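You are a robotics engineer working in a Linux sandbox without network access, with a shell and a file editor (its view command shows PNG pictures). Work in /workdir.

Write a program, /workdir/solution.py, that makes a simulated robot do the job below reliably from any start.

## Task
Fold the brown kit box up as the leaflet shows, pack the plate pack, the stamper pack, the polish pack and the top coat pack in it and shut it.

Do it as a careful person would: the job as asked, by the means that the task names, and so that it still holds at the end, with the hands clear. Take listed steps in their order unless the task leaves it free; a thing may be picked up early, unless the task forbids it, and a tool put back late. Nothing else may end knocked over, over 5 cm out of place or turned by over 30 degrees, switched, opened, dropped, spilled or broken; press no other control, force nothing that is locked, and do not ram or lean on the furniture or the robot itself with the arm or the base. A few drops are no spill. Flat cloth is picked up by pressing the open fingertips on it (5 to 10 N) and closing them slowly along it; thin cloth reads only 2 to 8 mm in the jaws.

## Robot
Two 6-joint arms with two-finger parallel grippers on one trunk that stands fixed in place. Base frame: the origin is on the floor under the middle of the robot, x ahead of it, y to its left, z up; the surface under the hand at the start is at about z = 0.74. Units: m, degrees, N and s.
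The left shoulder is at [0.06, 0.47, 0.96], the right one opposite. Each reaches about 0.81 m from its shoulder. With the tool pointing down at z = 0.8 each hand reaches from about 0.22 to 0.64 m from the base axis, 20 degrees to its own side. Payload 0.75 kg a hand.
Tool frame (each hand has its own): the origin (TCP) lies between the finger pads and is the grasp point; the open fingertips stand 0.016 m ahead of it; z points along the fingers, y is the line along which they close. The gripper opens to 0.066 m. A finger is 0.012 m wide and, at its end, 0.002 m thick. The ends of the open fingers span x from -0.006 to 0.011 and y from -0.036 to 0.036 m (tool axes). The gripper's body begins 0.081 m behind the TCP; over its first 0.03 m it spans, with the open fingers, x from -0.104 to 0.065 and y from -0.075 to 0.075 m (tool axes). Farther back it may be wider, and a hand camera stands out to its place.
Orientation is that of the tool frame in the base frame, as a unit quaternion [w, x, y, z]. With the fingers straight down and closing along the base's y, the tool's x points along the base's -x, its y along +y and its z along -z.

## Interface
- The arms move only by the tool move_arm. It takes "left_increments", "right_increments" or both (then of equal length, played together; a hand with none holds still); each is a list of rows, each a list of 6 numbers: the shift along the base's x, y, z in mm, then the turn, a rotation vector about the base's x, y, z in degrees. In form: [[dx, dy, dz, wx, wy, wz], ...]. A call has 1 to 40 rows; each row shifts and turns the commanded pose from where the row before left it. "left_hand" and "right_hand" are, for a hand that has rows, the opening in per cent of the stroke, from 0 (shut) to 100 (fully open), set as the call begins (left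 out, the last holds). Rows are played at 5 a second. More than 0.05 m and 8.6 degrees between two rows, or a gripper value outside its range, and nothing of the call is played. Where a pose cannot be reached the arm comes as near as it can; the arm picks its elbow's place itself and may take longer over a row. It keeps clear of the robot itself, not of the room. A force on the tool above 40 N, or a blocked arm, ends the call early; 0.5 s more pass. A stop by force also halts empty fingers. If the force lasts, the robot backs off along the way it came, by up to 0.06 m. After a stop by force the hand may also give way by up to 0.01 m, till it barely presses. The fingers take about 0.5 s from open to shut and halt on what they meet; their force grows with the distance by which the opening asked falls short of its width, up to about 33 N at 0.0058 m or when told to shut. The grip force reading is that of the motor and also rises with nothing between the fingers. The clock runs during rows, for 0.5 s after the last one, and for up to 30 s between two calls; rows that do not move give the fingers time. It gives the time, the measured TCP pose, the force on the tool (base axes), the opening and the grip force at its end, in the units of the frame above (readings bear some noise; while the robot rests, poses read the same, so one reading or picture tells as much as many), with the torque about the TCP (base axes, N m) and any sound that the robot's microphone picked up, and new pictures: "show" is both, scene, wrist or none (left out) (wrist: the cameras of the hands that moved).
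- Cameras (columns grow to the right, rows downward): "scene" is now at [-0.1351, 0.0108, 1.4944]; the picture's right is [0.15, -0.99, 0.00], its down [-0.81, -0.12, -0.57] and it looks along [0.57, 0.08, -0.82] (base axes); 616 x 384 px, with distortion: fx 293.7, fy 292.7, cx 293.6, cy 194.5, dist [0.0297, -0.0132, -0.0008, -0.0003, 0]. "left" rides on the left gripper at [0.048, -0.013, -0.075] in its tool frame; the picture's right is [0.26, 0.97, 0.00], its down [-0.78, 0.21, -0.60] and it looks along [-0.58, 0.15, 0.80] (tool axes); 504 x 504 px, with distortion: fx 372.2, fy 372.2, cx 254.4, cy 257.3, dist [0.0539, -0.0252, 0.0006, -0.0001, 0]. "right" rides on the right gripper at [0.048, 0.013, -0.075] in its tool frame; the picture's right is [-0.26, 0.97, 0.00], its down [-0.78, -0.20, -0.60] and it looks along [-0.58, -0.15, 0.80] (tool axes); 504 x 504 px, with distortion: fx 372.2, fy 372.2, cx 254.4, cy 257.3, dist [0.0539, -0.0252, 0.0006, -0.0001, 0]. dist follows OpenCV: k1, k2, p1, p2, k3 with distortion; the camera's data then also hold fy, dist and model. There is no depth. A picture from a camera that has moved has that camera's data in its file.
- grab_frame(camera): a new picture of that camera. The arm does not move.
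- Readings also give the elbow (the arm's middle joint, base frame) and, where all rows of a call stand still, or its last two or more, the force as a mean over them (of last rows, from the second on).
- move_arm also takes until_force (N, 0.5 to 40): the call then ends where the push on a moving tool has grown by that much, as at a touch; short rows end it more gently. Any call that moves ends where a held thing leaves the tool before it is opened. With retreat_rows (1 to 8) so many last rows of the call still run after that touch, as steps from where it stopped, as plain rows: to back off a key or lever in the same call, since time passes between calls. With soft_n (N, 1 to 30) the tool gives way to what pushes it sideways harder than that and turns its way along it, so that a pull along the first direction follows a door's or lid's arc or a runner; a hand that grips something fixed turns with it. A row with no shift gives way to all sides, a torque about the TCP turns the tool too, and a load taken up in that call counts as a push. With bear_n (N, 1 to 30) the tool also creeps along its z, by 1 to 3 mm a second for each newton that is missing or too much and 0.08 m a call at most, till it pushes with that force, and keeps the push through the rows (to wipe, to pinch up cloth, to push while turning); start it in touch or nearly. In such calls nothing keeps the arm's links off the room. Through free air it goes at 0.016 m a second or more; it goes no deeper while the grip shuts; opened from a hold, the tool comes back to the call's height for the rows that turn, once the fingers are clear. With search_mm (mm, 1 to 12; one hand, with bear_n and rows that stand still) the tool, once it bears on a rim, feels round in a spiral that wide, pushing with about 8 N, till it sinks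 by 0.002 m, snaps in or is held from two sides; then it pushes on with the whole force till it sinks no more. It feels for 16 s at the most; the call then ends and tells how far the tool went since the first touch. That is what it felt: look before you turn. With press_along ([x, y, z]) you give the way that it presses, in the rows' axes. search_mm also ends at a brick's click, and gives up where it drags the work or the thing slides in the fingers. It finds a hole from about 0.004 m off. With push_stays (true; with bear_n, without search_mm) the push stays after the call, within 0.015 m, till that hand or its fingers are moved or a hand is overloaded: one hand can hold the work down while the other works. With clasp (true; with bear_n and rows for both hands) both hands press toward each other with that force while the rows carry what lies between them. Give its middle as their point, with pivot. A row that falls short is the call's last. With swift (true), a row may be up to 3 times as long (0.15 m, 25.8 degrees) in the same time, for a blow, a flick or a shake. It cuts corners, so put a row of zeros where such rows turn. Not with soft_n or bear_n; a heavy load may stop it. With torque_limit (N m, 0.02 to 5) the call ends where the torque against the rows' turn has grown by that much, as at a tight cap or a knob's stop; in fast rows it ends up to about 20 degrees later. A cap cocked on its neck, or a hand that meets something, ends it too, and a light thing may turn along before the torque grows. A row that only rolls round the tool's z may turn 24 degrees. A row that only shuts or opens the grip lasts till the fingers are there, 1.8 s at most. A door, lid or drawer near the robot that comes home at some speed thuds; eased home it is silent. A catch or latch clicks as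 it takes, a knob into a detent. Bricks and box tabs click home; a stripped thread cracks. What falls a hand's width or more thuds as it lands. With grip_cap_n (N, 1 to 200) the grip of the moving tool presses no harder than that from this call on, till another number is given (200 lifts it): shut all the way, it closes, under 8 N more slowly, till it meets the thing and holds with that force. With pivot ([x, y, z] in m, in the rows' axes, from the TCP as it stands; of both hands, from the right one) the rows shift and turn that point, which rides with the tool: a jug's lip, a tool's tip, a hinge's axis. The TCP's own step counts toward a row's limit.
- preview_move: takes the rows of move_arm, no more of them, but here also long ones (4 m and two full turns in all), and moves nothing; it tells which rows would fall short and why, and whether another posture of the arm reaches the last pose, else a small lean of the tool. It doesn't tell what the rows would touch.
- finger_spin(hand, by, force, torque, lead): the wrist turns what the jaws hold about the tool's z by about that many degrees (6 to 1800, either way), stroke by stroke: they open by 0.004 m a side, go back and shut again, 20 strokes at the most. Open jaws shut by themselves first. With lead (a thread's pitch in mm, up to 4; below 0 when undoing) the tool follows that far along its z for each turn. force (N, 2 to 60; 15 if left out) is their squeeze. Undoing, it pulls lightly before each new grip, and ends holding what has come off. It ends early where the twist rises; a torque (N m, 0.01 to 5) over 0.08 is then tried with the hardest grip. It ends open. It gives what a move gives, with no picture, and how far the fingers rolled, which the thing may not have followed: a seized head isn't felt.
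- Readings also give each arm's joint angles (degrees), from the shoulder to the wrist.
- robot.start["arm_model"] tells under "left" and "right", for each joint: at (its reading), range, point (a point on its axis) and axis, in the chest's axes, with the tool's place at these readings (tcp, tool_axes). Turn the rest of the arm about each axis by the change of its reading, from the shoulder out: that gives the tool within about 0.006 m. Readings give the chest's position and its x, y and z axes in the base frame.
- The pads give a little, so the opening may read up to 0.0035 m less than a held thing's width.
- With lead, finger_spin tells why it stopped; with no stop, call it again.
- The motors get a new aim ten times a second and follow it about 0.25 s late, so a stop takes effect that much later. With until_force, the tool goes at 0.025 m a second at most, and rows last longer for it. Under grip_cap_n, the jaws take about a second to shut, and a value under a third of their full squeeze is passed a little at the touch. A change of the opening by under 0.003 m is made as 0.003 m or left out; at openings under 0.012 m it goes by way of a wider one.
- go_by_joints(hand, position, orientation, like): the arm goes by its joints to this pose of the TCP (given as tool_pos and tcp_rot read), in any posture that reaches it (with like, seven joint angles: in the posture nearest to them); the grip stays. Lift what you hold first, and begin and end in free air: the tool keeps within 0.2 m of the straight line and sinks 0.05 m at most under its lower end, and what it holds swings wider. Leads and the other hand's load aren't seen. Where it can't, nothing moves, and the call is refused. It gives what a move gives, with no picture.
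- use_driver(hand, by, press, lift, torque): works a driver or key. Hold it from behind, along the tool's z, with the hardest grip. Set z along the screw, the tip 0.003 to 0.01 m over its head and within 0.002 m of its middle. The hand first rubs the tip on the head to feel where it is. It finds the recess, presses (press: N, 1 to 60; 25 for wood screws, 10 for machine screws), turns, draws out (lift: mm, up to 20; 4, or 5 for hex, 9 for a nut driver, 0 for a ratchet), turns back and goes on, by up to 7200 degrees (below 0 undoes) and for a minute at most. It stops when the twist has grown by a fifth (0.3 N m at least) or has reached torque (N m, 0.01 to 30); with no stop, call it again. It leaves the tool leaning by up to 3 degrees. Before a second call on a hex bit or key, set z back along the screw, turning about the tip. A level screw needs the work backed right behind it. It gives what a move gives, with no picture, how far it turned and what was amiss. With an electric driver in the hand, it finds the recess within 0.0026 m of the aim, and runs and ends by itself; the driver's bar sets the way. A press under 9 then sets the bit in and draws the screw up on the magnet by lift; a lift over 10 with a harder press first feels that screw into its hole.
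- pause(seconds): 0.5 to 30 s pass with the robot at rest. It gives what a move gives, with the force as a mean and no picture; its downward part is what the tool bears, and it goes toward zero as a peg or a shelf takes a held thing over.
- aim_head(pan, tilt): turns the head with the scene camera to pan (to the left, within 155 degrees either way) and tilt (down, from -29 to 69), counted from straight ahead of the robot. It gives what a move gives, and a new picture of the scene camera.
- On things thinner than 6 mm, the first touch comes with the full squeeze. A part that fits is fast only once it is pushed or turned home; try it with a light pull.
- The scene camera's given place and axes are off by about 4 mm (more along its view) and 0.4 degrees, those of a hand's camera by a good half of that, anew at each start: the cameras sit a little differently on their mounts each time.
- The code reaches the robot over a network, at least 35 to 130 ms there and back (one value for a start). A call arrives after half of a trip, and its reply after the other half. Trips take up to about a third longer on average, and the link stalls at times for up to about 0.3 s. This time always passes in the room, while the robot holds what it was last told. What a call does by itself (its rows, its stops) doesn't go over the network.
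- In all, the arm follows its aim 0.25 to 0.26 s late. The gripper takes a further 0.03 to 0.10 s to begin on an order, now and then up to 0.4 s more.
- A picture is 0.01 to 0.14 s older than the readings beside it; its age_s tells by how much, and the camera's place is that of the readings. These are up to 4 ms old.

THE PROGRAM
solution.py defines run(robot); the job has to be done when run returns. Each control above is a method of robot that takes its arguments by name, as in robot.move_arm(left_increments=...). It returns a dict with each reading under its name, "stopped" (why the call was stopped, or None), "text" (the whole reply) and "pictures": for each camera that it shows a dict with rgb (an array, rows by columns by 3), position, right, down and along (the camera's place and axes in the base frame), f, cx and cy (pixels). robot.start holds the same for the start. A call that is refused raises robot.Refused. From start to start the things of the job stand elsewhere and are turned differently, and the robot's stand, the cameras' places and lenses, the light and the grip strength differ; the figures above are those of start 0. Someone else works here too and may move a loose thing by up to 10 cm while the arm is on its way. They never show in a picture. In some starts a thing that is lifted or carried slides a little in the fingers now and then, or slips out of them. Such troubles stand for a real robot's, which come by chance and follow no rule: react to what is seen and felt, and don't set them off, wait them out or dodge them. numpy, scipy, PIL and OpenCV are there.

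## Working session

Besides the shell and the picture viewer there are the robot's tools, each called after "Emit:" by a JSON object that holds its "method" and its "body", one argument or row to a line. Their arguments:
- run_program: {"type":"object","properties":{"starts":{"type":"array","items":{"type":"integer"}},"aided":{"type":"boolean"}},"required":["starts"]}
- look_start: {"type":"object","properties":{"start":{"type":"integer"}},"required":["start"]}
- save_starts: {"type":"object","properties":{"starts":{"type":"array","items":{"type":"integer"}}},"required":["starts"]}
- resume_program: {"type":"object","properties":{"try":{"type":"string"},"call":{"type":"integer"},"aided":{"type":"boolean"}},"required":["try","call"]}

Start 0 reads:
clock: 0.0
left_tool_pos: [0.3842, 0.3255, 1.0481]
left_tcp_rot: [-0.009, 0.001, 1.0, 0.005]
left_contact_force: [-0.1, 0.0, 0.1]
left_wrist_torque: [-0.02, 0.05, -0.01]
left_finger_gap: 0.0659
left_finger_force: 0.1
left_joint angles: [24.0, -0.1, 0.0, 92.5, 0.0, 88.8, 23.9]
left_elbow: [0.1142, 0.446, 1.2602]
right_tool_pos: [0.3423, -0.0805, 0.9819]
right_tcp_rot: [-0.007, -0.003, 1.0, -0.01]
right_contact_force: [-0.4, 1.2, 0.2]
right_wrist_torque: [-0.02, 0.02, 0.03]
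right_finger_gap: 0.0659
right_finger_force: 0.0
right_joint angles: [54.1, 26.4, 0.0, 67.5, 0.0, 87.5, 53.6]
right_elbow: [0.1701, -0.3187, 1.202]
chest position: [0.0003, 0.0, 0.9599]
chest axes: [[1.0, -0.0004, 0.0], [0.0004, 1.0, 0.0], [0.0, 0.0, 1.0]]
head pan, tilt: [8.5, 55.2]
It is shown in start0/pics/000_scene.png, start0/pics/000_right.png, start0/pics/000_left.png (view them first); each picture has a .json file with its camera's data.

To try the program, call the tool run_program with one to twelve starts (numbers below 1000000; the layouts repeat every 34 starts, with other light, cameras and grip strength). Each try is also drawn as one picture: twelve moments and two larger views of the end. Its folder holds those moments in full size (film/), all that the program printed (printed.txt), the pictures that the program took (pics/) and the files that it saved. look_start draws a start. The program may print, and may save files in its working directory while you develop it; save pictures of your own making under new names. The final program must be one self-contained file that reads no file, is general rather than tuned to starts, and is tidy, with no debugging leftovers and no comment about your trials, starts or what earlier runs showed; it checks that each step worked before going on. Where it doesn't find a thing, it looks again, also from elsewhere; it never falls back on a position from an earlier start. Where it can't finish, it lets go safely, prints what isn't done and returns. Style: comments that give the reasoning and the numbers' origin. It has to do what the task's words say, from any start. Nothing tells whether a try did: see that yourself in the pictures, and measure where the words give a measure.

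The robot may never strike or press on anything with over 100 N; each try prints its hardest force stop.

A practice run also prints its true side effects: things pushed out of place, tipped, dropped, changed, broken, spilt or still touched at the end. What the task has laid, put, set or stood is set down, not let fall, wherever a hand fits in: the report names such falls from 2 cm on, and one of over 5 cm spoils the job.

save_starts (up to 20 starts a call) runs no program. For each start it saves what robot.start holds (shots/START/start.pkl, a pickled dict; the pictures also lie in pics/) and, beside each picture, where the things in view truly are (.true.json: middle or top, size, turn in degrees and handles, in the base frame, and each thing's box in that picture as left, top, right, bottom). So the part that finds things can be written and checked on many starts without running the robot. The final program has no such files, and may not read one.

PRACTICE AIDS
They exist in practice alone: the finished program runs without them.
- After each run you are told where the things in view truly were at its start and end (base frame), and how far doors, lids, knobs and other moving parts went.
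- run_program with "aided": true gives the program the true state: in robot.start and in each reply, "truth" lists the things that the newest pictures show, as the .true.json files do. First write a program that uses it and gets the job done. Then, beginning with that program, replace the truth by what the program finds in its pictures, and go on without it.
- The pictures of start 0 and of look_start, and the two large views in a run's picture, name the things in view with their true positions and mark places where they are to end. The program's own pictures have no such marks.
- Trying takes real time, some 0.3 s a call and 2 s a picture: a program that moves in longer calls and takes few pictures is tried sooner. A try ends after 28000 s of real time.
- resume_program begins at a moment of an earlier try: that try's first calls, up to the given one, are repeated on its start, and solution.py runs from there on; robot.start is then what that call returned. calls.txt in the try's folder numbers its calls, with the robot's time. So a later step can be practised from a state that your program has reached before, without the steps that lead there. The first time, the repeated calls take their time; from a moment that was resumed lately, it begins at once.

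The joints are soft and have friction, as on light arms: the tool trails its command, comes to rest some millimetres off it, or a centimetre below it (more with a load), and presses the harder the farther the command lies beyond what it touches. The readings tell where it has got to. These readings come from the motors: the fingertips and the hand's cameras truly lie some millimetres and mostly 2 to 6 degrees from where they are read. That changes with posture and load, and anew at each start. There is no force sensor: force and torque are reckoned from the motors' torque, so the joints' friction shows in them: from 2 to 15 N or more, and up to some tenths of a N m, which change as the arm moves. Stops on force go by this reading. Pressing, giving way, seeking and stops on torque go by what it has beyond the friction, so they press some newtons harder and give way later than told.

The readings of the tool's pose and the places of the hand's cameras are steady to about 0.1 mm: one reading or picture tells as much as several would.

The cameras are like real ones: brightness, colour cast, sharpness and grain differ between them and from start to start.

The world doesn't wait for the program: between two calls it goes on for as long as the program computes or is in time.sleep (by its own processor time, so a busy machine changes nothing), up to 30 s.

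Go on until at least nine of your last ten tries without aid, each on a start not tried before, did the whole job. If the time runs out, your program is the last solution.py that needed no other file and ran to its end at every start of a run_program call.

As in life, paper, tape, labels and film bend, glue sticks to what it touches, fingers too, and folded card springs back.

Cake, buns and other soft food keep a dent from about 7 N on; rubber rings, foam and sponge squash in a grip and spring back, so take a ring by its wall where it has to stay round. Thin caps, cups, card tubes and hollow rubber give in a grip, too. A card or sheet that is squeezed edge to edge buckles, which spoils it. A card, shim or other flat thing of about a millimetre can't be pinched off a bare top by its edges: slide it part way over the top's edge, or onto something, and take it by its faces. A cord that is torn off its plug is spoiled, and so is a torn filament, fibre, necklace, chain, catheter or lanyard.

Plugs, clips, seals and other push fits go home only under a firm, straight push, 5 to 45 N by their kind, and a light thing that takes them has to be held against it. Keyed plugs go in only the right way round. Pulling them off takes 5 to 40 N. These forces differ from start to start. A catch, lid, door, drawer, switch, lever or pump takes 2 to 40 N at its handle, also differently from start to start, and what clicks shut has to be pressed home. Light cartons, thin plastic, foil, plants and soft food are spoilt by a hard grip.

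```bash
cd /workdir; ls -laR . | head -50; cat start0/pics/*.json
```

```text
.:
total 16
drwxr-xr-x  4 agent agent 4096 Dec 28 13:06 .
drwxr-xr-x 22 root  root  4096 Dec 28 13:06 ..
drwxr-xr-x  2 agent agent 4096 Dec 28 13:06 pics
drwxr-xr-x  3 agent agent 4096 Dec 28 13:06 start0

./pics:
total 8
drwxr-xr-x 2 agent agent 4096 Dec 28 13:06 .
drwxr-xr-x 4 agent agent 4096 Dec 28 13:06 ..

./start0:
total 12
drwxr-xr-x 3 agent agent 4096 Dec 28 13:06 .
drwxr-xr-x 4 agent agent 4096 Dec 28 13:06 ..
drwxr-xr-x 2 agent agent 4096 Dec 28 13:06 pics

./start0/pics:
total 868
drwxr-xr-x 2 agent agent   4096 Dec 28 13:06 .
drwxr-xr-x 3 agent agent   4096 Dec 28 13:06 ..
-rw-r--r-- 1 agent agent    276 Jan  1  1970 000_left.json
-rw-r--r-- 1 agent agent 285021 Jan  1  1970 000_left.png
-rw-r--r-- 1 agent agent    279 Jan  1  1970 000_right.json
-rw-r--r-- 1 agent agent 272594 Jan  1  1970 000_right.png
-rw-r--r-- 1 agent agent    278 Jan  1  1970 000_scene.json
-rw-r--r-- 1 agent agent 304167 Jan  1  1970 000_scene.png
{"position": [0.3377, 0.3126, 1.1244], "right": [-0.2537, 0.9672, 0.0124], "down": [0.7864, 0.1988, 0.5848], "along": [0.5632, 0.1581, -0.811], "f": 372.2, "cx": 254.4, "cy": 257.3, "fy": 372.2, "dist": [0.0539, -0.0252, 0.0006, -0.0001, 0], "model": "radial", "age_s": 0.044}{"position": [0.295, -0.0671, 1.0571], "right": [0.2508, 0.9678, -0.0231], "down": [0.7848, -0.1893, 0.5902], "along": [0.5669, -0.1662, -0.8069], "f": 372.2, "cx": 254.4, "cy": 257.3, "fy": 372.2, "dist": [0.0539, -0.0252, 0.0006, -0.0001, 0], "model": "radial", "age_s": 0.027}{"position": [-0.1351, 0.0108, 1.4944], "right": [0.1479, -0.989, 0.0], "down": [-0.8117, -0.1214, -0.5713], "along": [0.5651, 0.0845, -0.8207], "f": 293.7, "cx": 293.6, "cy": 194.5, "fy": 292.7, "dist": [0.0297, -0.0132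, -0.0008, -0.0003, 0], "model": "radial", "age_s": 0.026}
```

View /workdir/start0/pics/000_scene.png

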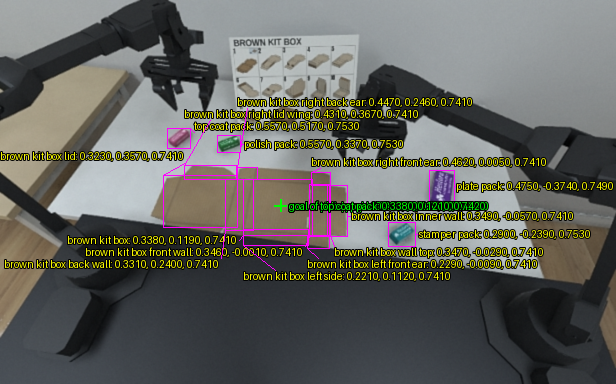

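View /workdir/start0/pics/000_right.png

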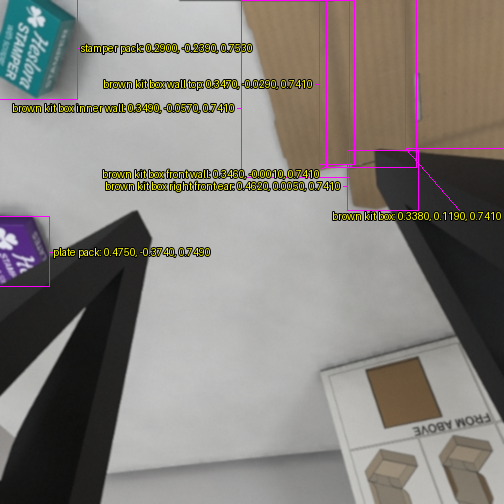

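View /workdir/start0/pics/000_left.png

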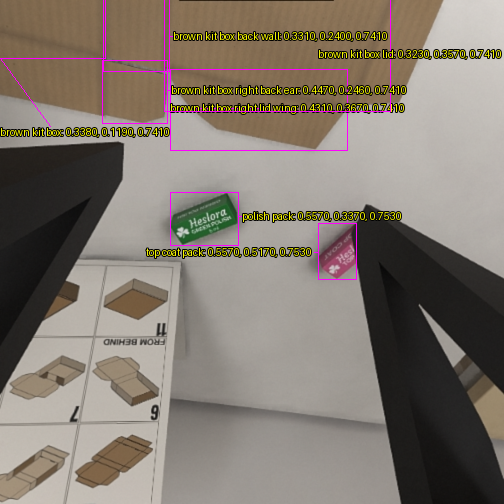

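Emit:
{"method": "save_starts", "body": {
  "starts": [0,1,2,3,4,5,6,7,8,9,10,11,12,13,14,15,16,17,18,19]
}}

```text
shots/0: start.pkl, pics/000_scene.true.json, pics/000_right.true.json, pics/000_left.true.json
shots/1: start.pkl, pics/000_scene.true.json, pics/000_right.true.json, pics/000_left.true.json
shots/2: start.pkl, pics/000_scene.true.json, pics/000_right.true.json, pics/000_left.true.json
shots/3: start.pkl, pics/000_scene.true.json, pics/000_right.true.json, pics/000_left.true.json
shots/4: start.pkl, pics/000_scene.true.json, pics/000_right.true.json, pics/000_left.true.json
shots/5: start.pkl, pics/000_scene.true.json, pics/000_right.true.json, pics/000_left.true.json
shots/6: start.pkl, pics/000_scene.true.json, pics/000_right.true.json, pics/000_left.true.json
shots/7: start.pkl, pics/000_scene.true.json, pics/000_right.true.json, pics/000_left.true.json
shots/8: start.pkl, pics/000_scene.true.json, pics/000_right.true.json, pics/000_left.true.json
shots/9: start.pkl, pics/000_scene.true.json, pics/000_right.true.json, pics/000_left.true.json
shots/10: start.pkl, pics/000_scene.true.json, pics/000_right.true.json, pics/000_left.true.json
shots/11: start.pkl, pics/000_scene.true.json, pics/000_right.true.json, pics/000_left.true.json
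shots/12: start.pkl, pics/000_scene.true.json, pics/000_right.true.json, pics/000_left.true.json
shots/13: start.pkl, pics/000_scene.true.json, pics/000_right.true.json, pics/000_left.true.json
shots/14: start.pkl, pics/000_scene.true.json, pics/000_right.true.json, pics/000_left.true.json
shots/15: start.pkl, pics/000_scene.true.json, pics/000_right.true.json, pics/000_left.true.json
shots/16: start.pkl, pics/000_scene.true.json, pics/000_right.true.json, pics/000_left.true.json
shots/17: start.pkl, pics/000_scene.true.json, pics/000_right.true.json, pics/000_left.true.json
shots/18: start.pkl, pics/000_scene.true.json, pics/000_right.true.json, pics/000_left.true.json
shots/19: start.pkl, pics/000_scene.true.json, pics/000_right.true.json, pics/000_left.true.json
```

```bash
cd /workdir; ls -R shots | head -40; cat shots/0/pics/*scene.true.json; nproc; free -g; python3 -V; pip list 2>/dev/null
```

```text
shots:
0
1
10
11
12
13
14
15
16
17
18
19
2
3
4
5
6
7
8
9

shots/0:
pics
start.pkl

shots/0/pics:
000_left.json
000_left.png
000_left.true.json
000_right.json
000_right.png
000_right.true.json
000_scene.json
000_scene.png
000_scene.true.json

shots/1:
pics
start.pkl
{"time_s": 0.0, "things": [{"name": "brown kit box", "centre": [0.338, 0.119, 0.741], "size": [0.182, 0.189, 0.002], "yaw": 4.0, "tilt": 0, "foot_top_z": [0.74, 0.742], "box": [243, 179, 312, 235]}, {"name": "plate pack", "centre": [0.475, -0.374, 0.749], "size": [0.125, 0.055, 0.018], "yaw": -14.0, "tilt": 0, "foot_top_z": [0.74, 0.758], "box": [429, 170, 454, 208]}, {"name": "brown kit box inside", "top": [0.338, 0.121, 0.742], "size": [0.156, 0.156], "yaw": 4.0}, {"name": "stamper pack", "centre": [0.29, -0.239, 0.753], "size": [0.06, 0.032, 0.026], "yaw": -48.0, "tilt": 0, "foot_top_z": [0.74, 0.766],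 "box": [388, 222, 415, 246]}, {"name": "polish pack", "centre": [0.557, 0.337, 0.753], "size": [0.07, 0.028, 0.026], "yaw": 129.0, "tilt": 0, "foot_top_z": [0.74, 0.766], "box": [217, 135, 240, 152]}, {"name": "top coat pack", "centre": [0.557, 0.517, 0.753], "size": [0.07, 0.028, 0.026], "yaw": 156.0, "tilt": 0, "foot_top_z": [0.74, 0.766], "box": [167, 128, 190, 148]}, {"name": "brown kit box inner wall", "centre": [0.349, -0.057, 0.741], "handles": [[0.35, -0.075, 0.741]], "moves": "turns", "axis": [-1.0, -0.06, 0.0], "pivot": [0.348, -0.032, 0.741], "now": -0.0, "shut_open": [90.0, 0.0], "box": [329, 185, 347, 236]}, {"name": "brown kit box wall top", "centre": [0.347, -0.029, 0.741], "moves": "turns", "axis": [-1.0, -0.06, 0.0], "pivot": [0.347, -0.027, 0.741], "now": -0.0, "shut_open": [90.0, 0.0], "box": [327, 185, 330, 235]}, {"name": "brown kit box front wall", "centre": [0.346, -0.001, 0.741], "moves": "turns", "axis": [-1.0, -0.06, 0.0], "pivot": [0.344, 0.025, 0.741], "now": -0.0, "shut_open": [90.0, 0.0], "box": [309, 184, 329, 236]}, {"name": "brown kit box left front ear", "centre": [0.229, -0.009, 0.741], "handles": [[0.241, -0.031, 0.741]], "moves": "turns", "axis": [-1.0, -0.06, 0.0], "pivot": [0.227, 0.02, 0.741], "now": -0.0, "shut_open": [90.0, 0.0], "box": [307, 235, 329, 248]}, {"name": "brown kit box right front ear", "centre": [0.462, 0.005, 0.741], "handles": [[0.459, -0.018, 0.741]], "moves": "turns", "axis": [-1.0, -0.06, 0.0], "pivot": [0.461, 0.035, 0.741], "now": -0.0, "shut_open": [90.0, 0.0], "box": [311, 172, 330, 185]}, {"name": "brown kit box right lid wing", "centre": [0.431, 0.367, 0.741], "handles": [[0.447, 0.38, 0.741]], "moves": "turns", "axis": [0.06, -1.0, 0.0], "pivot": [0.411, 0.362, 0.741], "now": 0.0, "shut_open": [90.0, 0.0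], "box": [184, 165, 236, 179]}, {"name": "brown kit box lid", "centre": [0.323, 0.357, 0.741], "moves": "turns", "axis": [1.0, 0.06, 0.0], "pivot": [0.329, 0.266, 0.741], "now": 0.0, "shut_open": [90.0, 0.0], "box": [163, 175, 237, 227]}, {"name": "brown kit box right back ear", "centre": [0.447, 0.246, 0.741], "handles": [[0.442, 0.267, 0.741]], "moves": "turns", "axis": [1.0, 0.06, 0.0], "pivot": [0.45, 0.219, 0.741], "now": 0.0, "shut_open": [90.0, 0.0], "box": [237, 167, 257, 179]}, {"name": "brown kit box back wall", "centre": [0.331, 0.24, 0.741], "moves": "turns", "axis": [1.0, 0.06, 0.0], "pivot": [0.332, 0.214, 0.741], "now": -0.0, "shut_open": [90.0, 0.0], "box": [225, 179, 253, 230]}, {"name": "brown kit box left side", "centre": [0.221, 0.112, 0.741], "moves": "turns", "axis": [-0.06, 1.0, 0.0], "pivot": [0.247, 0.114, 0.741], "now": -0.0, "shut_open": [90.0, 0.0], "box": [243, 229, 308, 245]}]}2
               total        used        free      shared  buff/cache   available
Mem:               3           0           3           0           0           3
Swap:              0           0           0
Python 3.13.15
```

```bash
cd /workdir; python3 -c "
import pickle,json
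s=pickle.load(open('shots/0/start.pkl','rb'))
for k,v in s.items():
    if k=='pictures':
        for c,p in v.items(): print(c,{a:(b if a!='rgb' else b.shape) for a,b in p.items()})
    else: print(k,v)
import glob
for i in range(20):
    t=json.load(open(f'shots/{i}/pics/000_scene.true.json'))
    print(i,[(x['name'],x.get('centre'),x.get('size'),x.get('yaw')) for x in t['things'] if 'size' in x and 'centre' in x])
"; python3 -c "
import numpy,scipy,cv2,PIL;print(numpy.__version__,scipy.__version__,cv2.__version__,PIL.__version__)
import importlib
for m in ['mujoco','matplotlib','torch','sklearn','numba','skimage']:
    try: importlib.import_module(m); print(m,'ok')
    except Exception as e: print(m,'no')
"; which gcc g++ cc clang; df -h /workdir
```

```text
stopped None
text clock: 0.0
left_tool_pos: [0.3842, 0.3255, 1.0481]
left_tcp_rot: [-0.009, 0.001, 1.0, 0.005]
left_contact_force: [-0.1, 0.0, 0.1]
left_wrist_torque: [-0.02, 0.05, -0.01]
left_finger_gap: 0.0659
left_finger_force: 0.1
left_joint angles: [24.0, -0.1, 0.0, 92.5, 0.0, 88.8, 23.9]
left_elbow: [0.1142, 0.446, 1.2602]
right_tool_pos: [0.3423, -0.0805, 0.9819]
right_tcp_rot: [-0.007, -0.003, 1.0, -0.01]
right_contact_force: [-0.4, 1.2, 0.2]
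right_wrist_torque: [-0.02, 0.02, 0.03]
right_finger_gap: 0.0659
right_finger_force: 0.0
right_joint angles: [54.1, 26.4, 0.0, 67.5, 0.0, 87.5, 53.6]
right_elbow: [0.1701, -0.3187, 1.202]
chest position: [0.0003, 0.0, 0.9599]
chest axes: [[1.0, -0.0004, 0.0], [0.0004, 1.0, 0.0], [0.0, 0.0, 1.0]]
head pan, tilt: [8.5, 55.2]
clock 0.0
left_tool_pos [0.3842, 0.3255, 1.0481]
left_tcp_rot [-0.009, 0.001, 1.0, 0.005]
left_contact_force [-0.1, 0.0, 0.1]
left_wrist_torque [-0.02, 0.05, -0.01]
left_finger_gap 0.0659
left_finger_force 0.1
left_joint angles [24.0, -0.1, 0.0, 92.5, 0.0, 88.8, 23.9]
left_elbow [0.1142, 0.446, 1.2602]
right_tool_pos [0.3423, -0.0805, 0.9819]
right_tcp_rot [-0.007, -0.003, 1.0, -0.01]
right_contact_force [-0.4, 1.2, 0.2]
right_wrist_torque [-0.02, 0.02, 0.03]
right_finger_gap 0.0659
right_finger_force 0.0
right_joint angles [54.1, 26.4, 0.0, 67.5, 0.0, 87.5, 53.6]
right_elbow [0.1701, -0.3187, 1.202]
chest position [0.0003, 0.0, 0.9599]
chest axes [[1.0, -0.0004, 0.0], [0.0004, 1.0, 0.0], [0.0, 0.0, 1.0]]
head pan, tilt [8.5, 55.2]
scene {'position': array([-0.1351,  0.0108,  1.4944]), 'right': array([ 0.1479, -0.989 ,  0.    ]), 'down': array([-0.8117, -0.1214, -0.5713]), 'along': array([ 0.5651,  0.0845, -0.8207]), 'f': 293.7, 'cx': 293.6, 'cy': 194.5, 'fy': 292.7, 'dist': array([ 0.0297, -0.0132, -0.0008, -0.0003,  0.    ]), 'model': 'radial', 'age_s': 0.026, 'rgb': (384, 616, 3)}
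right {'position': array([ 0.295 , -0.0671,  1.0571]), 'right': array([ 0.2508,  0.9678, -0.0231]), 'down': array([ 0.7848, -0.1893,  0.5902]), 'along': array([ 0.5669, -0.1662, -0.8069]), 'f': 372.2, 'cx': 254.4, 'cy': 257.3, 'fy': 372.2, 'dist': array([ 0.0539, -0.0252,  0.0006, -0.0001,  0.    ]), 'model': 'radial', 'age_s': 0.027, 'rgb': (504, 504, 3)}
left {'position': array([0.3377, 0.3126, 1.1244]), 'right': array([-0.2537,  0.9672,  0.0124]), 'down': array([0.7864, 0.1988, 0.5848]), 'along': array([ 0.5632,  0.1581, -0.811 ]), 'f': 372.2, 'cx': 254.4, 'cy': 257.3, 'fy': 372.2, 'dist': array([ 0.0539, -0.0252,  0.0006, -0.0001,  0.    ]), 'model': 'radial', 'age_s': 0.044, 'rgb': (504, 504, 3)}
arm_model {'left': {'at': [24.02, -0.11, 0.0, 92.46, -0.02, 88.83, 23.93], 'range': [[-175.0, 175.0], [-104.0, 70.0], [0.0, 0.0], [2.0, 178.0], [-175.0, 175.0], [-105.0, 126.0], [-175.0, 175.0]], 'point': [[0.06, 0.47, -0.048], [0.06, 0.47, 0.0], [0.06, 0.47, 0.0], [0.1139, 0.446, 0.3001], [0.2964, 0.3646, 0.2919], [0.3876, 0.324, 0.2878], [0.3857, 0.3249, 0.1831]], 'axis': [[0.0, 0.0, -1.0], [0.4071, 0.9134, 0.0], [0.0, 0.0, 0.0], [0.4071, 0.9134, 0.0], [-0.9126, 0.4068, 0.041], [0.4071, 0.9134, 0.0004], [0.0186, -0.0087, 0.9998]], 'slides': [False, False, False, False, False, False, False], 'tcp': [0.384, 0.3257, 0.0881], 'tool_axes': [[-0.9998, 0.0009, 0.0178], [0.001, 1.0, 0.0087], [-0.0178, 0.0087, -0.9998]]}, 'right': {'at': [54.06, 26.43, 0.0, 67.5, 0.02, 87.47, 53.65], 'range': [[-175.0, 175.0], [-104.0, 70.0], [0.0, 0.0], [2.0, 178.0], [-175.0, 175.0], [-105.0, 126.0], [-175.0, 175.0]], 'point': [[0.06, -0.47, -0.0481], [0.06, -0.47, 0.0], [0.06, -0.47, 0.0], [0.1697, -0.3187, 0.2421], [0.2868, -0.1571, 0.2284], [0.3453, -0.0764, 0.2216], [0.3438, -0.0784, 0.1168]],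 'axis': [[0.0, 0.0, 1.0], [-0.8097, 0.5869, 0.0], [0.0, 0.0, 0.0], [-0.8097, 0.5869, 0.0], [0.5855, 0.8078, -0.0686], [-0.8096, 0.5869, 0.0004], [-0.0147, -0.0196, -0.9997]], 'slides': [False, False, False, False, False, False, False], 'tcp': [0.3425, -0.0803, 0.0219], 'tool_axes': [[-0.9999, -0.0063, 0.014], [-0.0066, 0.9998, -0.0195], [-0.0139, -0.0195, -0.9997]]}}
0 [('brown kit box', [0.338, 0.119, 0.741], [0.182, 0.189, 0.002], 4.0), ('plate pack', [0.475, -0.374, 0.749], [0.125, 0.055, 0.018], -14.0), ('stamper pack', [0.29, -0.239, 0.753], [0.06, 0.032, 0.026], -48.0), ('polish pack', [0.557, 0.337, 0.753], [0.07, 0.028, 0.026], 129.0), ('top coat pack', [0.557, 0.517, 0.753], [0.07, 0.028, 0.026], 156.0)]
1 [('brown kit box', [0.481, 0.132, 0.741], [0.182, 0.189, 0.002], 167.0), ('plate pack', [0.548, -0.4, 0.749], [0.125, 0.055, 0.018], 40.0), ('stamper pack', [0.429, -0.386, 0.753], [0.06, 0.032, 0.026], -25.0), ('polish pack', [0.507, 0.464, 0.753], [0.07, 0.028, 0.026], -156.0), ('top coat pack', [0.651, 0.375, 0.753], [0.07, 0.028, 0.026], 170.0)]
2 [('brown kit box', [0.48, 0.026, 0.741], [0.182, 0.189, 0.002], 162.0), ('plate pack', [0.418, -0.348, 0.751], [0.125, 0.055, 0.018], -13.0), ('stamper pack', [0.548, -0.433, 0.753], [0.06, 0.032, 0.026], 16.0), ('polish pack', [0.439, 0.443, 0.753], [0.07, 0.028, 0.026], -129.0), ('top coat pack', [0.525, 0.33, 0.753], [0.07, 0.028, 0.026], 140.0)]
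3 [('brown kit box', [0.416, 0.059, 0.741], [0.182, 0.189, 0.002], 163.0), ('plate pack', [0.347, -0.395, 0.749], [0.125, 0.055, 0.018], 107.0), ('stamper pack', [0.579, -0.411, 0.753], [0.06, 0.032, 0.026], -32.0), ('polish pack', [0.581, 0.299, 0.753], [0.07, 0.028, 0.026], -165.0), ('top coat pack', [0.437, 0.38, 0.753], [0.07, 0.028, 0.026], 15.0)]
4 [('brown kit box', [0.409, -0.076, 0.741], [0.182, 0.189, 0.002], -158.0), ('plate pack', [0.387, -0.535, 0.749], [0.125, 0.055, 0.018], 148.0), ('stamper pack', [0.639, -0.447, 0.753], [0.06, 0.032, 0.026], 159.0), ('polish pack', [0.434, 0.301, 0.753], [0.07, 0.028, 0.026], -157.0), ('top coat pack', [0.459, 0.427, 0.753], [0.07, 0.028, 0.026], -143.0)]
5 [('brown kit box', [0.418, 0.061, 0.741], [0.182, 0.189, 0.002], 143.0), ('plate pack', [0.309, -0.388, 0.749], [0.125, 0.055, 0.018], -119.0), ('stamper pack', [0.476, -0.414, 0.753], [0.06, 0.032, 0.026], 65.0), ('polish pack', [0.433, 0.381, 0.753], [0.07, 0.028, 0.026], -107.0), ('top coat pack', [0.304, 0.322, 0.753], [0.07, 0.028, 0.026], -123.0)]
6 [('brown kit box', [0.452, 0.07, 0.741], [0.182, 0.189, 0.002], 176.0), ('plate pack', [0.5, -0.42, 0.749], [0.125, 0.055, 0.018], 10.0), ('stamper pack', [0.34, -0.271, 0.755], [0.06, 0.032, 0.026], 136.0), ('polish pack', [0.663, 0.323, 0.753], [0.07, 0.028, 0.026], 82.0), ('top coat pack', [0.383, 0.379, 0.753], [0.07, 0.028, 0.026], -170.0)]
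7 [('brown kit box', [0.353, 0.097, 0.741], [0.182, 0.189, 0.002], 170.0), ('plate pack', [0.299, -0.27, 0.751], [0.125, 0.055, 0.018], -101.0), ('stamper pack', [0.52, -0.369, 0.753], [0.06, 0.032, 0.026], -13.0), ('polish pack', [0.292, 0.452, 0.753], [0.07, 0.028, 0.026], 125.0), ('top coat pack', [0.497, 0.574, 0.753], [0.07, 0.028, 0.026], -98.0)]
8 [('brown kit box', [0.405, -0.005, 0.741], [0.182, 0.189, 0.002], 168.0), ('plate pack', [0.509, -0.352, 0.75], [0.125, 0.055, 0.018], -180.0), ('stamper pack', [0.364, -0.327, 0.755], [0.06, 0.032, 0.026], 160.0), ('polish pack', [0.44, 0.286, 0.753], [0.07, 0.028, 0.026], 135.0), ('top coat pack', [0.375, 0.421, 0.753], [0.07, 0.028, 0.026], -165.0)]
9 [('brown kit box', [0.486, 0.044, 0.741], [0.182, 0.189, 0.002], -177.0), ('plate pack', [0.361, -0.505, 0.749], [0.125, 0.055, 0.018], 158.0), ('stamper pack', [0.479, -0.411, 0.753], [0.06, 0.032, 0.026], -88.0), ('polish pack', [0.488, 0.41, 0.753], [0.07, 0.028, 0.026], 167.0), ('top coat pack', [0.348, 0.294, 0.753], [0.07, 0.028, 0.026], -112.0)]
10 [('brown kit box', [0.431, -0.082, 0.741], [0.182, 0.189, 0.002], 175.0), ('plate pack', [0.462, -0.415, 0.751], [0.125, 0.055, 0.018], 34.0), ('stamper pack', [0.592, -0.418, 0.753], [0.06, 0.032, 0.026], 147.0), ('polish pack', [0.511, 0.394, 0.753], [0.07, 0.028, 0.026], 73.0), ('top coat pack', [0.467, 0.303, 0.753], [0.07, 0.028, 0.026], 5.0)]
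11 [('brown kit box', [0.437, -0.027, 0.741], [0.182, 0.189, 0.002], 179.0), ('plate pack', [0.512, -0.409, 0.751], [0.125, 0.055, 0.018], -52.0), ('stamper pack', [0.666, -0.313, 0.753], [0.06, 0.032, 0.026], 113.0), ('polish pack', [0.4, 0.354, 0.753], [0.07, 0.028, 0.026], 47.0), ('top coat pack', [0.511, 0.458, 0.753], [0.07, 0.028, 0.026], -8.0)]
12 [('brown kit box', [0.379, 0.074, 0.741], [0.182, 0.189, 0.002], -174.0), ('plate pack', [0.333, -0.304, 0.751], [0.125, 0.055, 0.018], -121.0), ('stamper pack', [0.491, -0.273, 0.755], [0.06, 0.032, 0.026], -166.0), ('polish pack', [0.366, 0.364, 0.753], [0.07, 0.028, 0.026], 12.0), ('top coat pack', [0.446, 0.515, 0.753], [0.07, 0.028, 0.026], 145.0)]
13 [('brown kit box', [0.44, 0.152, 0.741], [0.182, 0.189, 0.002], 151.0), ('plate pack', [0.551, -0.35, 0.749], [0.125, 0.055, 0.018], -120.0), ('stamper pack', [0.433, -0.364, 0.753], [0.06, 0.032, 0.026], -16.0), ('polish pack', [0.359, 0.55, 0.753], [0.07, 0.028, 0.026], 123.0), ('top coat pack', [0.563, 0.448, 0.753], [0.07, 0.028, 0.026], 144.0)]
14 [('brown kit box', [0.462, 0.004, 0.741], [0.182, 0.189, 0.002], 165.0), ('plate pack', [0.538, -0.447, 0.749], [0.125, 0.055, 0.018], 25.0), ('stamper pack', [0.681, -0.359, 0.753], [0.06, 0.032, 0.026], 118.0), ('polish pack', [0.456, 0.306, 0.753], [0.07, 0.028, 0.026], -178.0), ('top coat pack', [0.439, 0.413, 0.753], [0.07, 0.028, 0.026], 157.0)]
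15 [('brown kit box', [0.408, 0.076, 0.741], [0.182, 0.189, 0.002], 167.0), ('plate pack', [0.306, -0.399, 0.749], [0.125, 0.055, 0.018], 59.0), ('stamper pack', [0.585, -0.385, 0.753], [0.06, 0.032, 0.026], 132.0), ('polish pack', [0.364, 0.331, 0.753], [0.07, 0.028, 0.026], -15.0), ('top coat pack', [0.498, 0.377, 0.753], [0.07, 0.028, 0.026], 152.0)]
16 [('brown kit box', [0.387, 0.099, 0.741], [0.182, 0.189, 0.002], 175.0), ('plate pack', [0.609, -0.363, 0.749], [0.125, 0.055, 0.018], -63.0), ('stamper pack', [0.349, -0.435, 0.753], [0.06, 0.032, 0.026], 3.0), ('polish pack', [0.396, 0.381, 0.753], [0.07, 0.028, 0.026], 74.0), ('top coat pack', [0.642, 0.427, 0.753], [0.07, 0.028, 0.026], -33.0)]
17 [('brown kit box', [0.437, 0.179, 0.741], [0.182, 0.189, 0.002], 141.0), ('plate pack', [0.392, -0.47, 0.749], [0.125, 0.055, 0.018], -60.0), ('stamper pack', [0.358, -0.344, 0.753], [0.06, 0.032, 0.026], -67.0), ('polish pack', [0.364, 0.441, 0.753], [0.07, 0.028, 0.026], -143.0), ('top coat pack', [0.514, 0.476, 0.753], [0.07, 0.028, 0.026], 100.0)]
18 [('brown kit box', [0.438, 0.108, 0.741], [0.182, 0.189, 0.002], 163.0), ('plate pack', [0.334, -0.393, 0.749], [0.125, 0.055, 0.018], 101.0), ('stamper pack', [0.516, -0.332, 0.753], [0.06, 0.032, 0.026], 89.0), ('polish pack', [0.35, 0.336, 0.753], [0.07, 0.028, 0.026], 73.0), ('top coat pack', [0.456, 0.511, 0.753], [0.07, 0.028, 0.026], -50.0)]
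19 [('brown kit box', [0.396, 0.059, 0.741], [0.182, 0.189, 0.002], 168.0), ('plate pack', [0.376, -0.338, 0.75], [0.125, 0.055, 0.018], -138.0), ('stamper pack', [0.498, -0.324, 0.753], [0.06, 0.032, 0.026], -163.0), ('polish pack', [0.574, 0.421, 0.753], [0.07, 0.028, 0.026], -161.0), ('top coat pack', [0.377, 0.325, 0.753], [0.07, 0.028, 0.026], 77.0)]
2.3.5 1.16.1 4.12.0 12.3.0
mujoco ok
matplotlib no
torch no
sklearn no
numba no
skimage no
Filesystem      Size  Used Avail Use% Mounted on
/dev/vda        252G  1.4G   80G   2% /which: no gcc in (/usr/local/sbin:/usr/local/bin:/usr/sbin:/usr/bin:/sbin:/bin)
which: no g++ in (/usr/local/sbin:/usr/local/bin:/usr/sbin:/usr/bin:/sbin:/bin)
which: no cc in (/usr/local/sbin:/usr/local/bin:/usr/sbin:/usr/bin:/sbin:/bin)
which: no clang in (/usr/local/sbin:/usr/local/bin:/usr/sbin:/usr/bin:/sbin:/bin)
```

```bash
cd /workdir; mkdir -p v; python3 -c "
from PIL import Image
W,H=616,384
for g in range(2):
    m=Image.new('RGB',(W*3,H*3))
    for i in range(9):
        m.paste(Image.open(f'shots/{g*9+i}/pics/000_scene.png'),((i%3)*W,(i//3)*H))
    m.save(f'v/m{g}.png')
Image.open('shots/0/pics/000_scene.png').crop((130,20,480,270)).resize((1400,1000),Image.LANCZOS).save('v/a.png')
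"
```

```text
(no output)
```

View /workdir/v/m0.png

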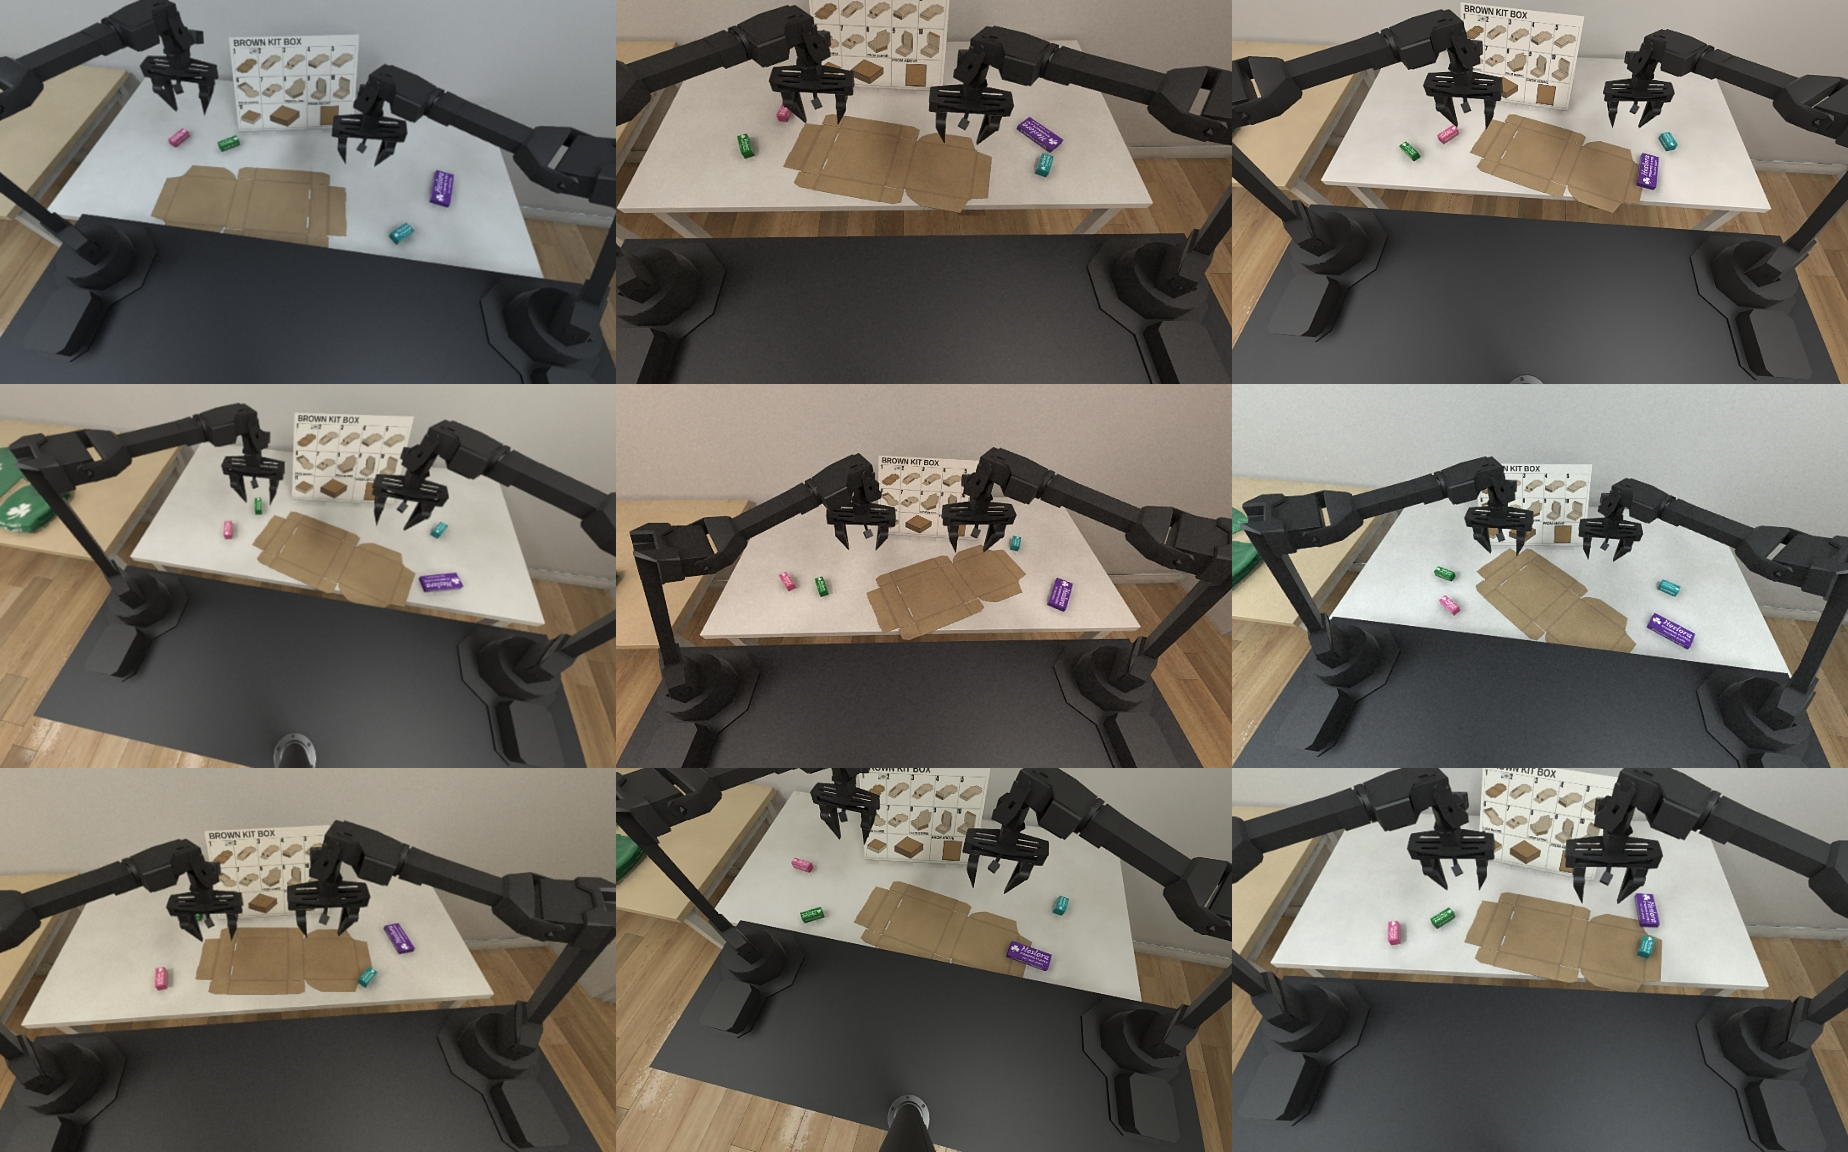

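View /workdir/v/a.png

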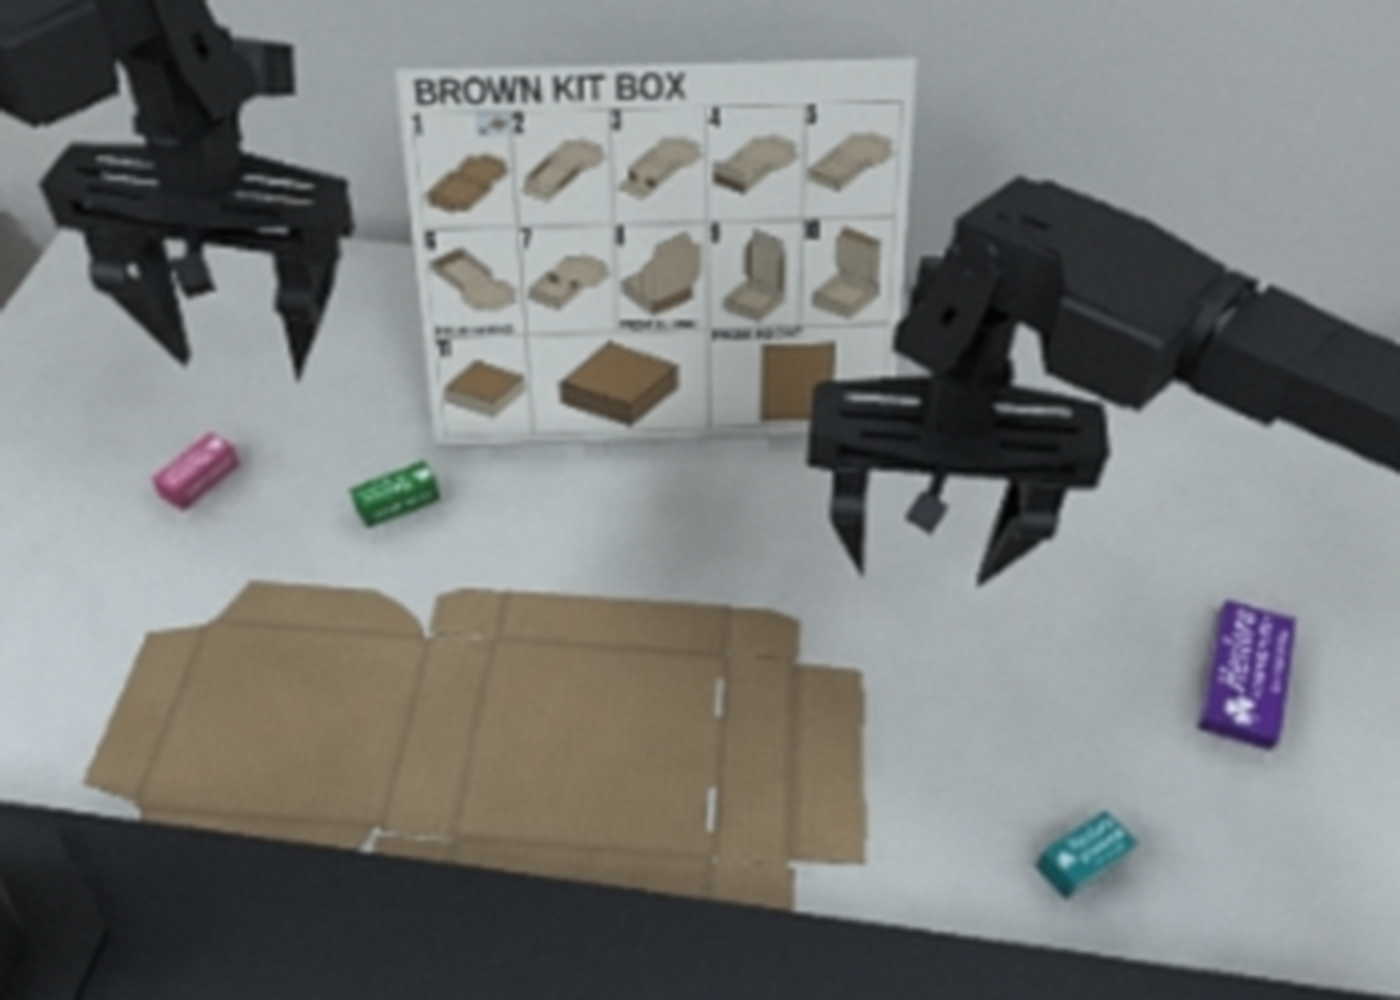

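Emit:
{"method": "save_starts", "body": {
  "starts": [20,21,22,23,24,25,26,27,28,29,30,31,32,33,34,35]
}}

```text
shots/20: start.pkl, pics/000_scene.true.json, pics/000_right.true.json, pics/000_left.true.json
shots/21: start.pkl, pics/000_scene.true.json, pics/000_right.true.json, pics/000_left.true.json
shots/22: start.pkl, pics/000_scene.true.json, pics/000_right.true.json, pics/000_left.true.json
shots/23: start.pkl, pics/000_scene.true.json, pics/000_right.true.json, pics/000_left.true.json
shots/24: start.pkl, pics/000_scene.true.json, pics/000_right.true.json, pics/000_left.true.json
shots/25: start.pkl, pics/000_scene.true.json, pics/000_right.true.json, pics/000_left.true.json
shots/26: start.pkl, pics/000_scene.true.json, pics/000_right.true.json, pics/000_left.true.json
shots/27: start.pkl, pics/000_scene.true.json, pics/000_right.true.json, pics/000_left.true.json
shots/28: start.pkl, pics/000_scene.true.json, pics/000_right.true.json, pics/000_left.true.json
shots/29: start.pkl, pics/000_scene.true.json, pics/000_right.true.json, pics/000_left.true.json
shots/30: start.pkl, pics/000_scene.true.json, pics/000_right.true.json, pics/000_left.true.json
shots/31: start.pkl, pics/000_scene.true.json, pics/000_right.true.json, pics/000_left.true.json
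shots/32: start.pkl, pics/000_scene.true.json, pics/000_right.true.json, pics/000_left.true.json
shots/33: start.pkl, pics/000_scene.true.json, pics/000_right.true.json, pics/000_left.true.json
shots/34: start.pkl, pics/000_scene.true.json, pics/000_right.true.json, pics/000_left.true.json
shots/35: start.pkl, pics/000_scene.true.json, pics/000_right.true.json, pics/000_left.true.json
```

View /workdir/v/m2.png

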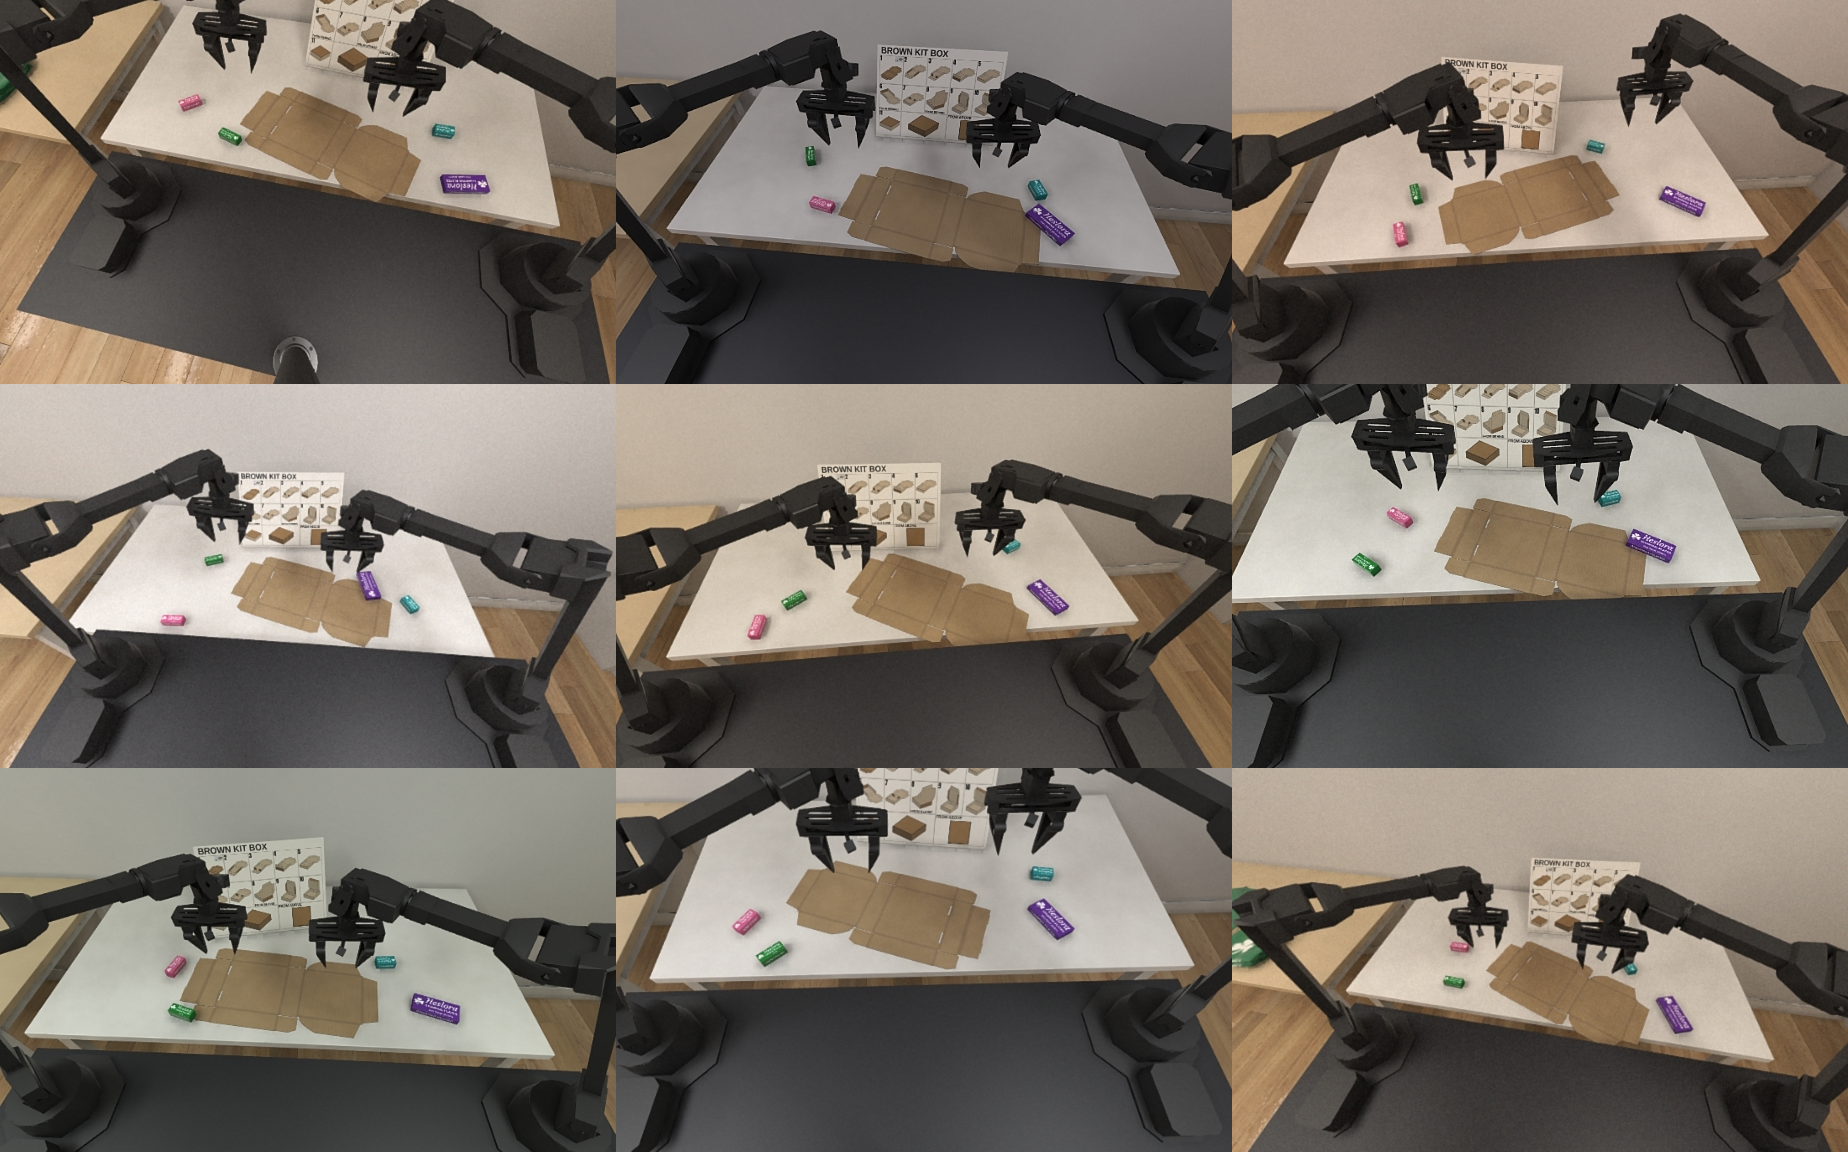

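```bash
cd /workdir; cat > solution.py <<'EOF'
import numpy as np, pickle
from scipy.spatial.transform import Rotation as Rot
def q2R(q): return Rot.from_quat([q[1],q[2],q[3],q[0]]).as_matrix()
DOWN=np.diag([-1.,1,-1])
def run(robot):
    st=robot.start
    cmd={h:(np.array(st[h+'_tool_pos']),q2R(st[h+'_tcp_rot'])) for h in('left','right')}
    def go(h,p,R,show='wrist',**k):
        p0,R0=cmd[h]; p=np.array(p,float)
        rv=Rot.from_matrix(R@R0.T).as_rotvec(degrees=True)
        n=int(max(np.linalg.norm(p-p0)/0.03,np.linalg.norm(rv)/7))+1
        rows=[list((p-p0)/n*1000)+list(rv/n)]*n+[[0]*6]*2
        r=robot.move_arm(**{h+'_increments':rows},show=show,**k)
        cmd[h]=(p,R)
        print(h,p,r[h+'_tool_pos'],r['stopped'],r[h+'_joint angles'],r[h+'_contact_force'])
        return r
    r=go('right',[0.35,-0.3,1.0],DOWN,show='both'); print(r['text'])
    for p in ([0.50,0.2,0.92],[0.52,0.1,0.92],[0.55,0.2,0.93],[0.55,0.12,0.93],[0.55,0.04,0.93],[0.55,0.2,0.86],[0.55,0.12,0.86],[0.55,0.04,0.86]):
        R=Rot.from_euler('y',-30,degrees=True).as_matrix()@DOWN
        go('left',p,R)
    for p in ([0.33,0.4,0.95],[0.33,0.2,0.95],[0.33,0.0,0.95]):
        R=Rot.from_euler('y',20,degrees=True).as_matrix()@DOWN
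        r=go('left',p,R,show='both')
    print(r.get('truth'))
EOF
```

```text
(no output)
```

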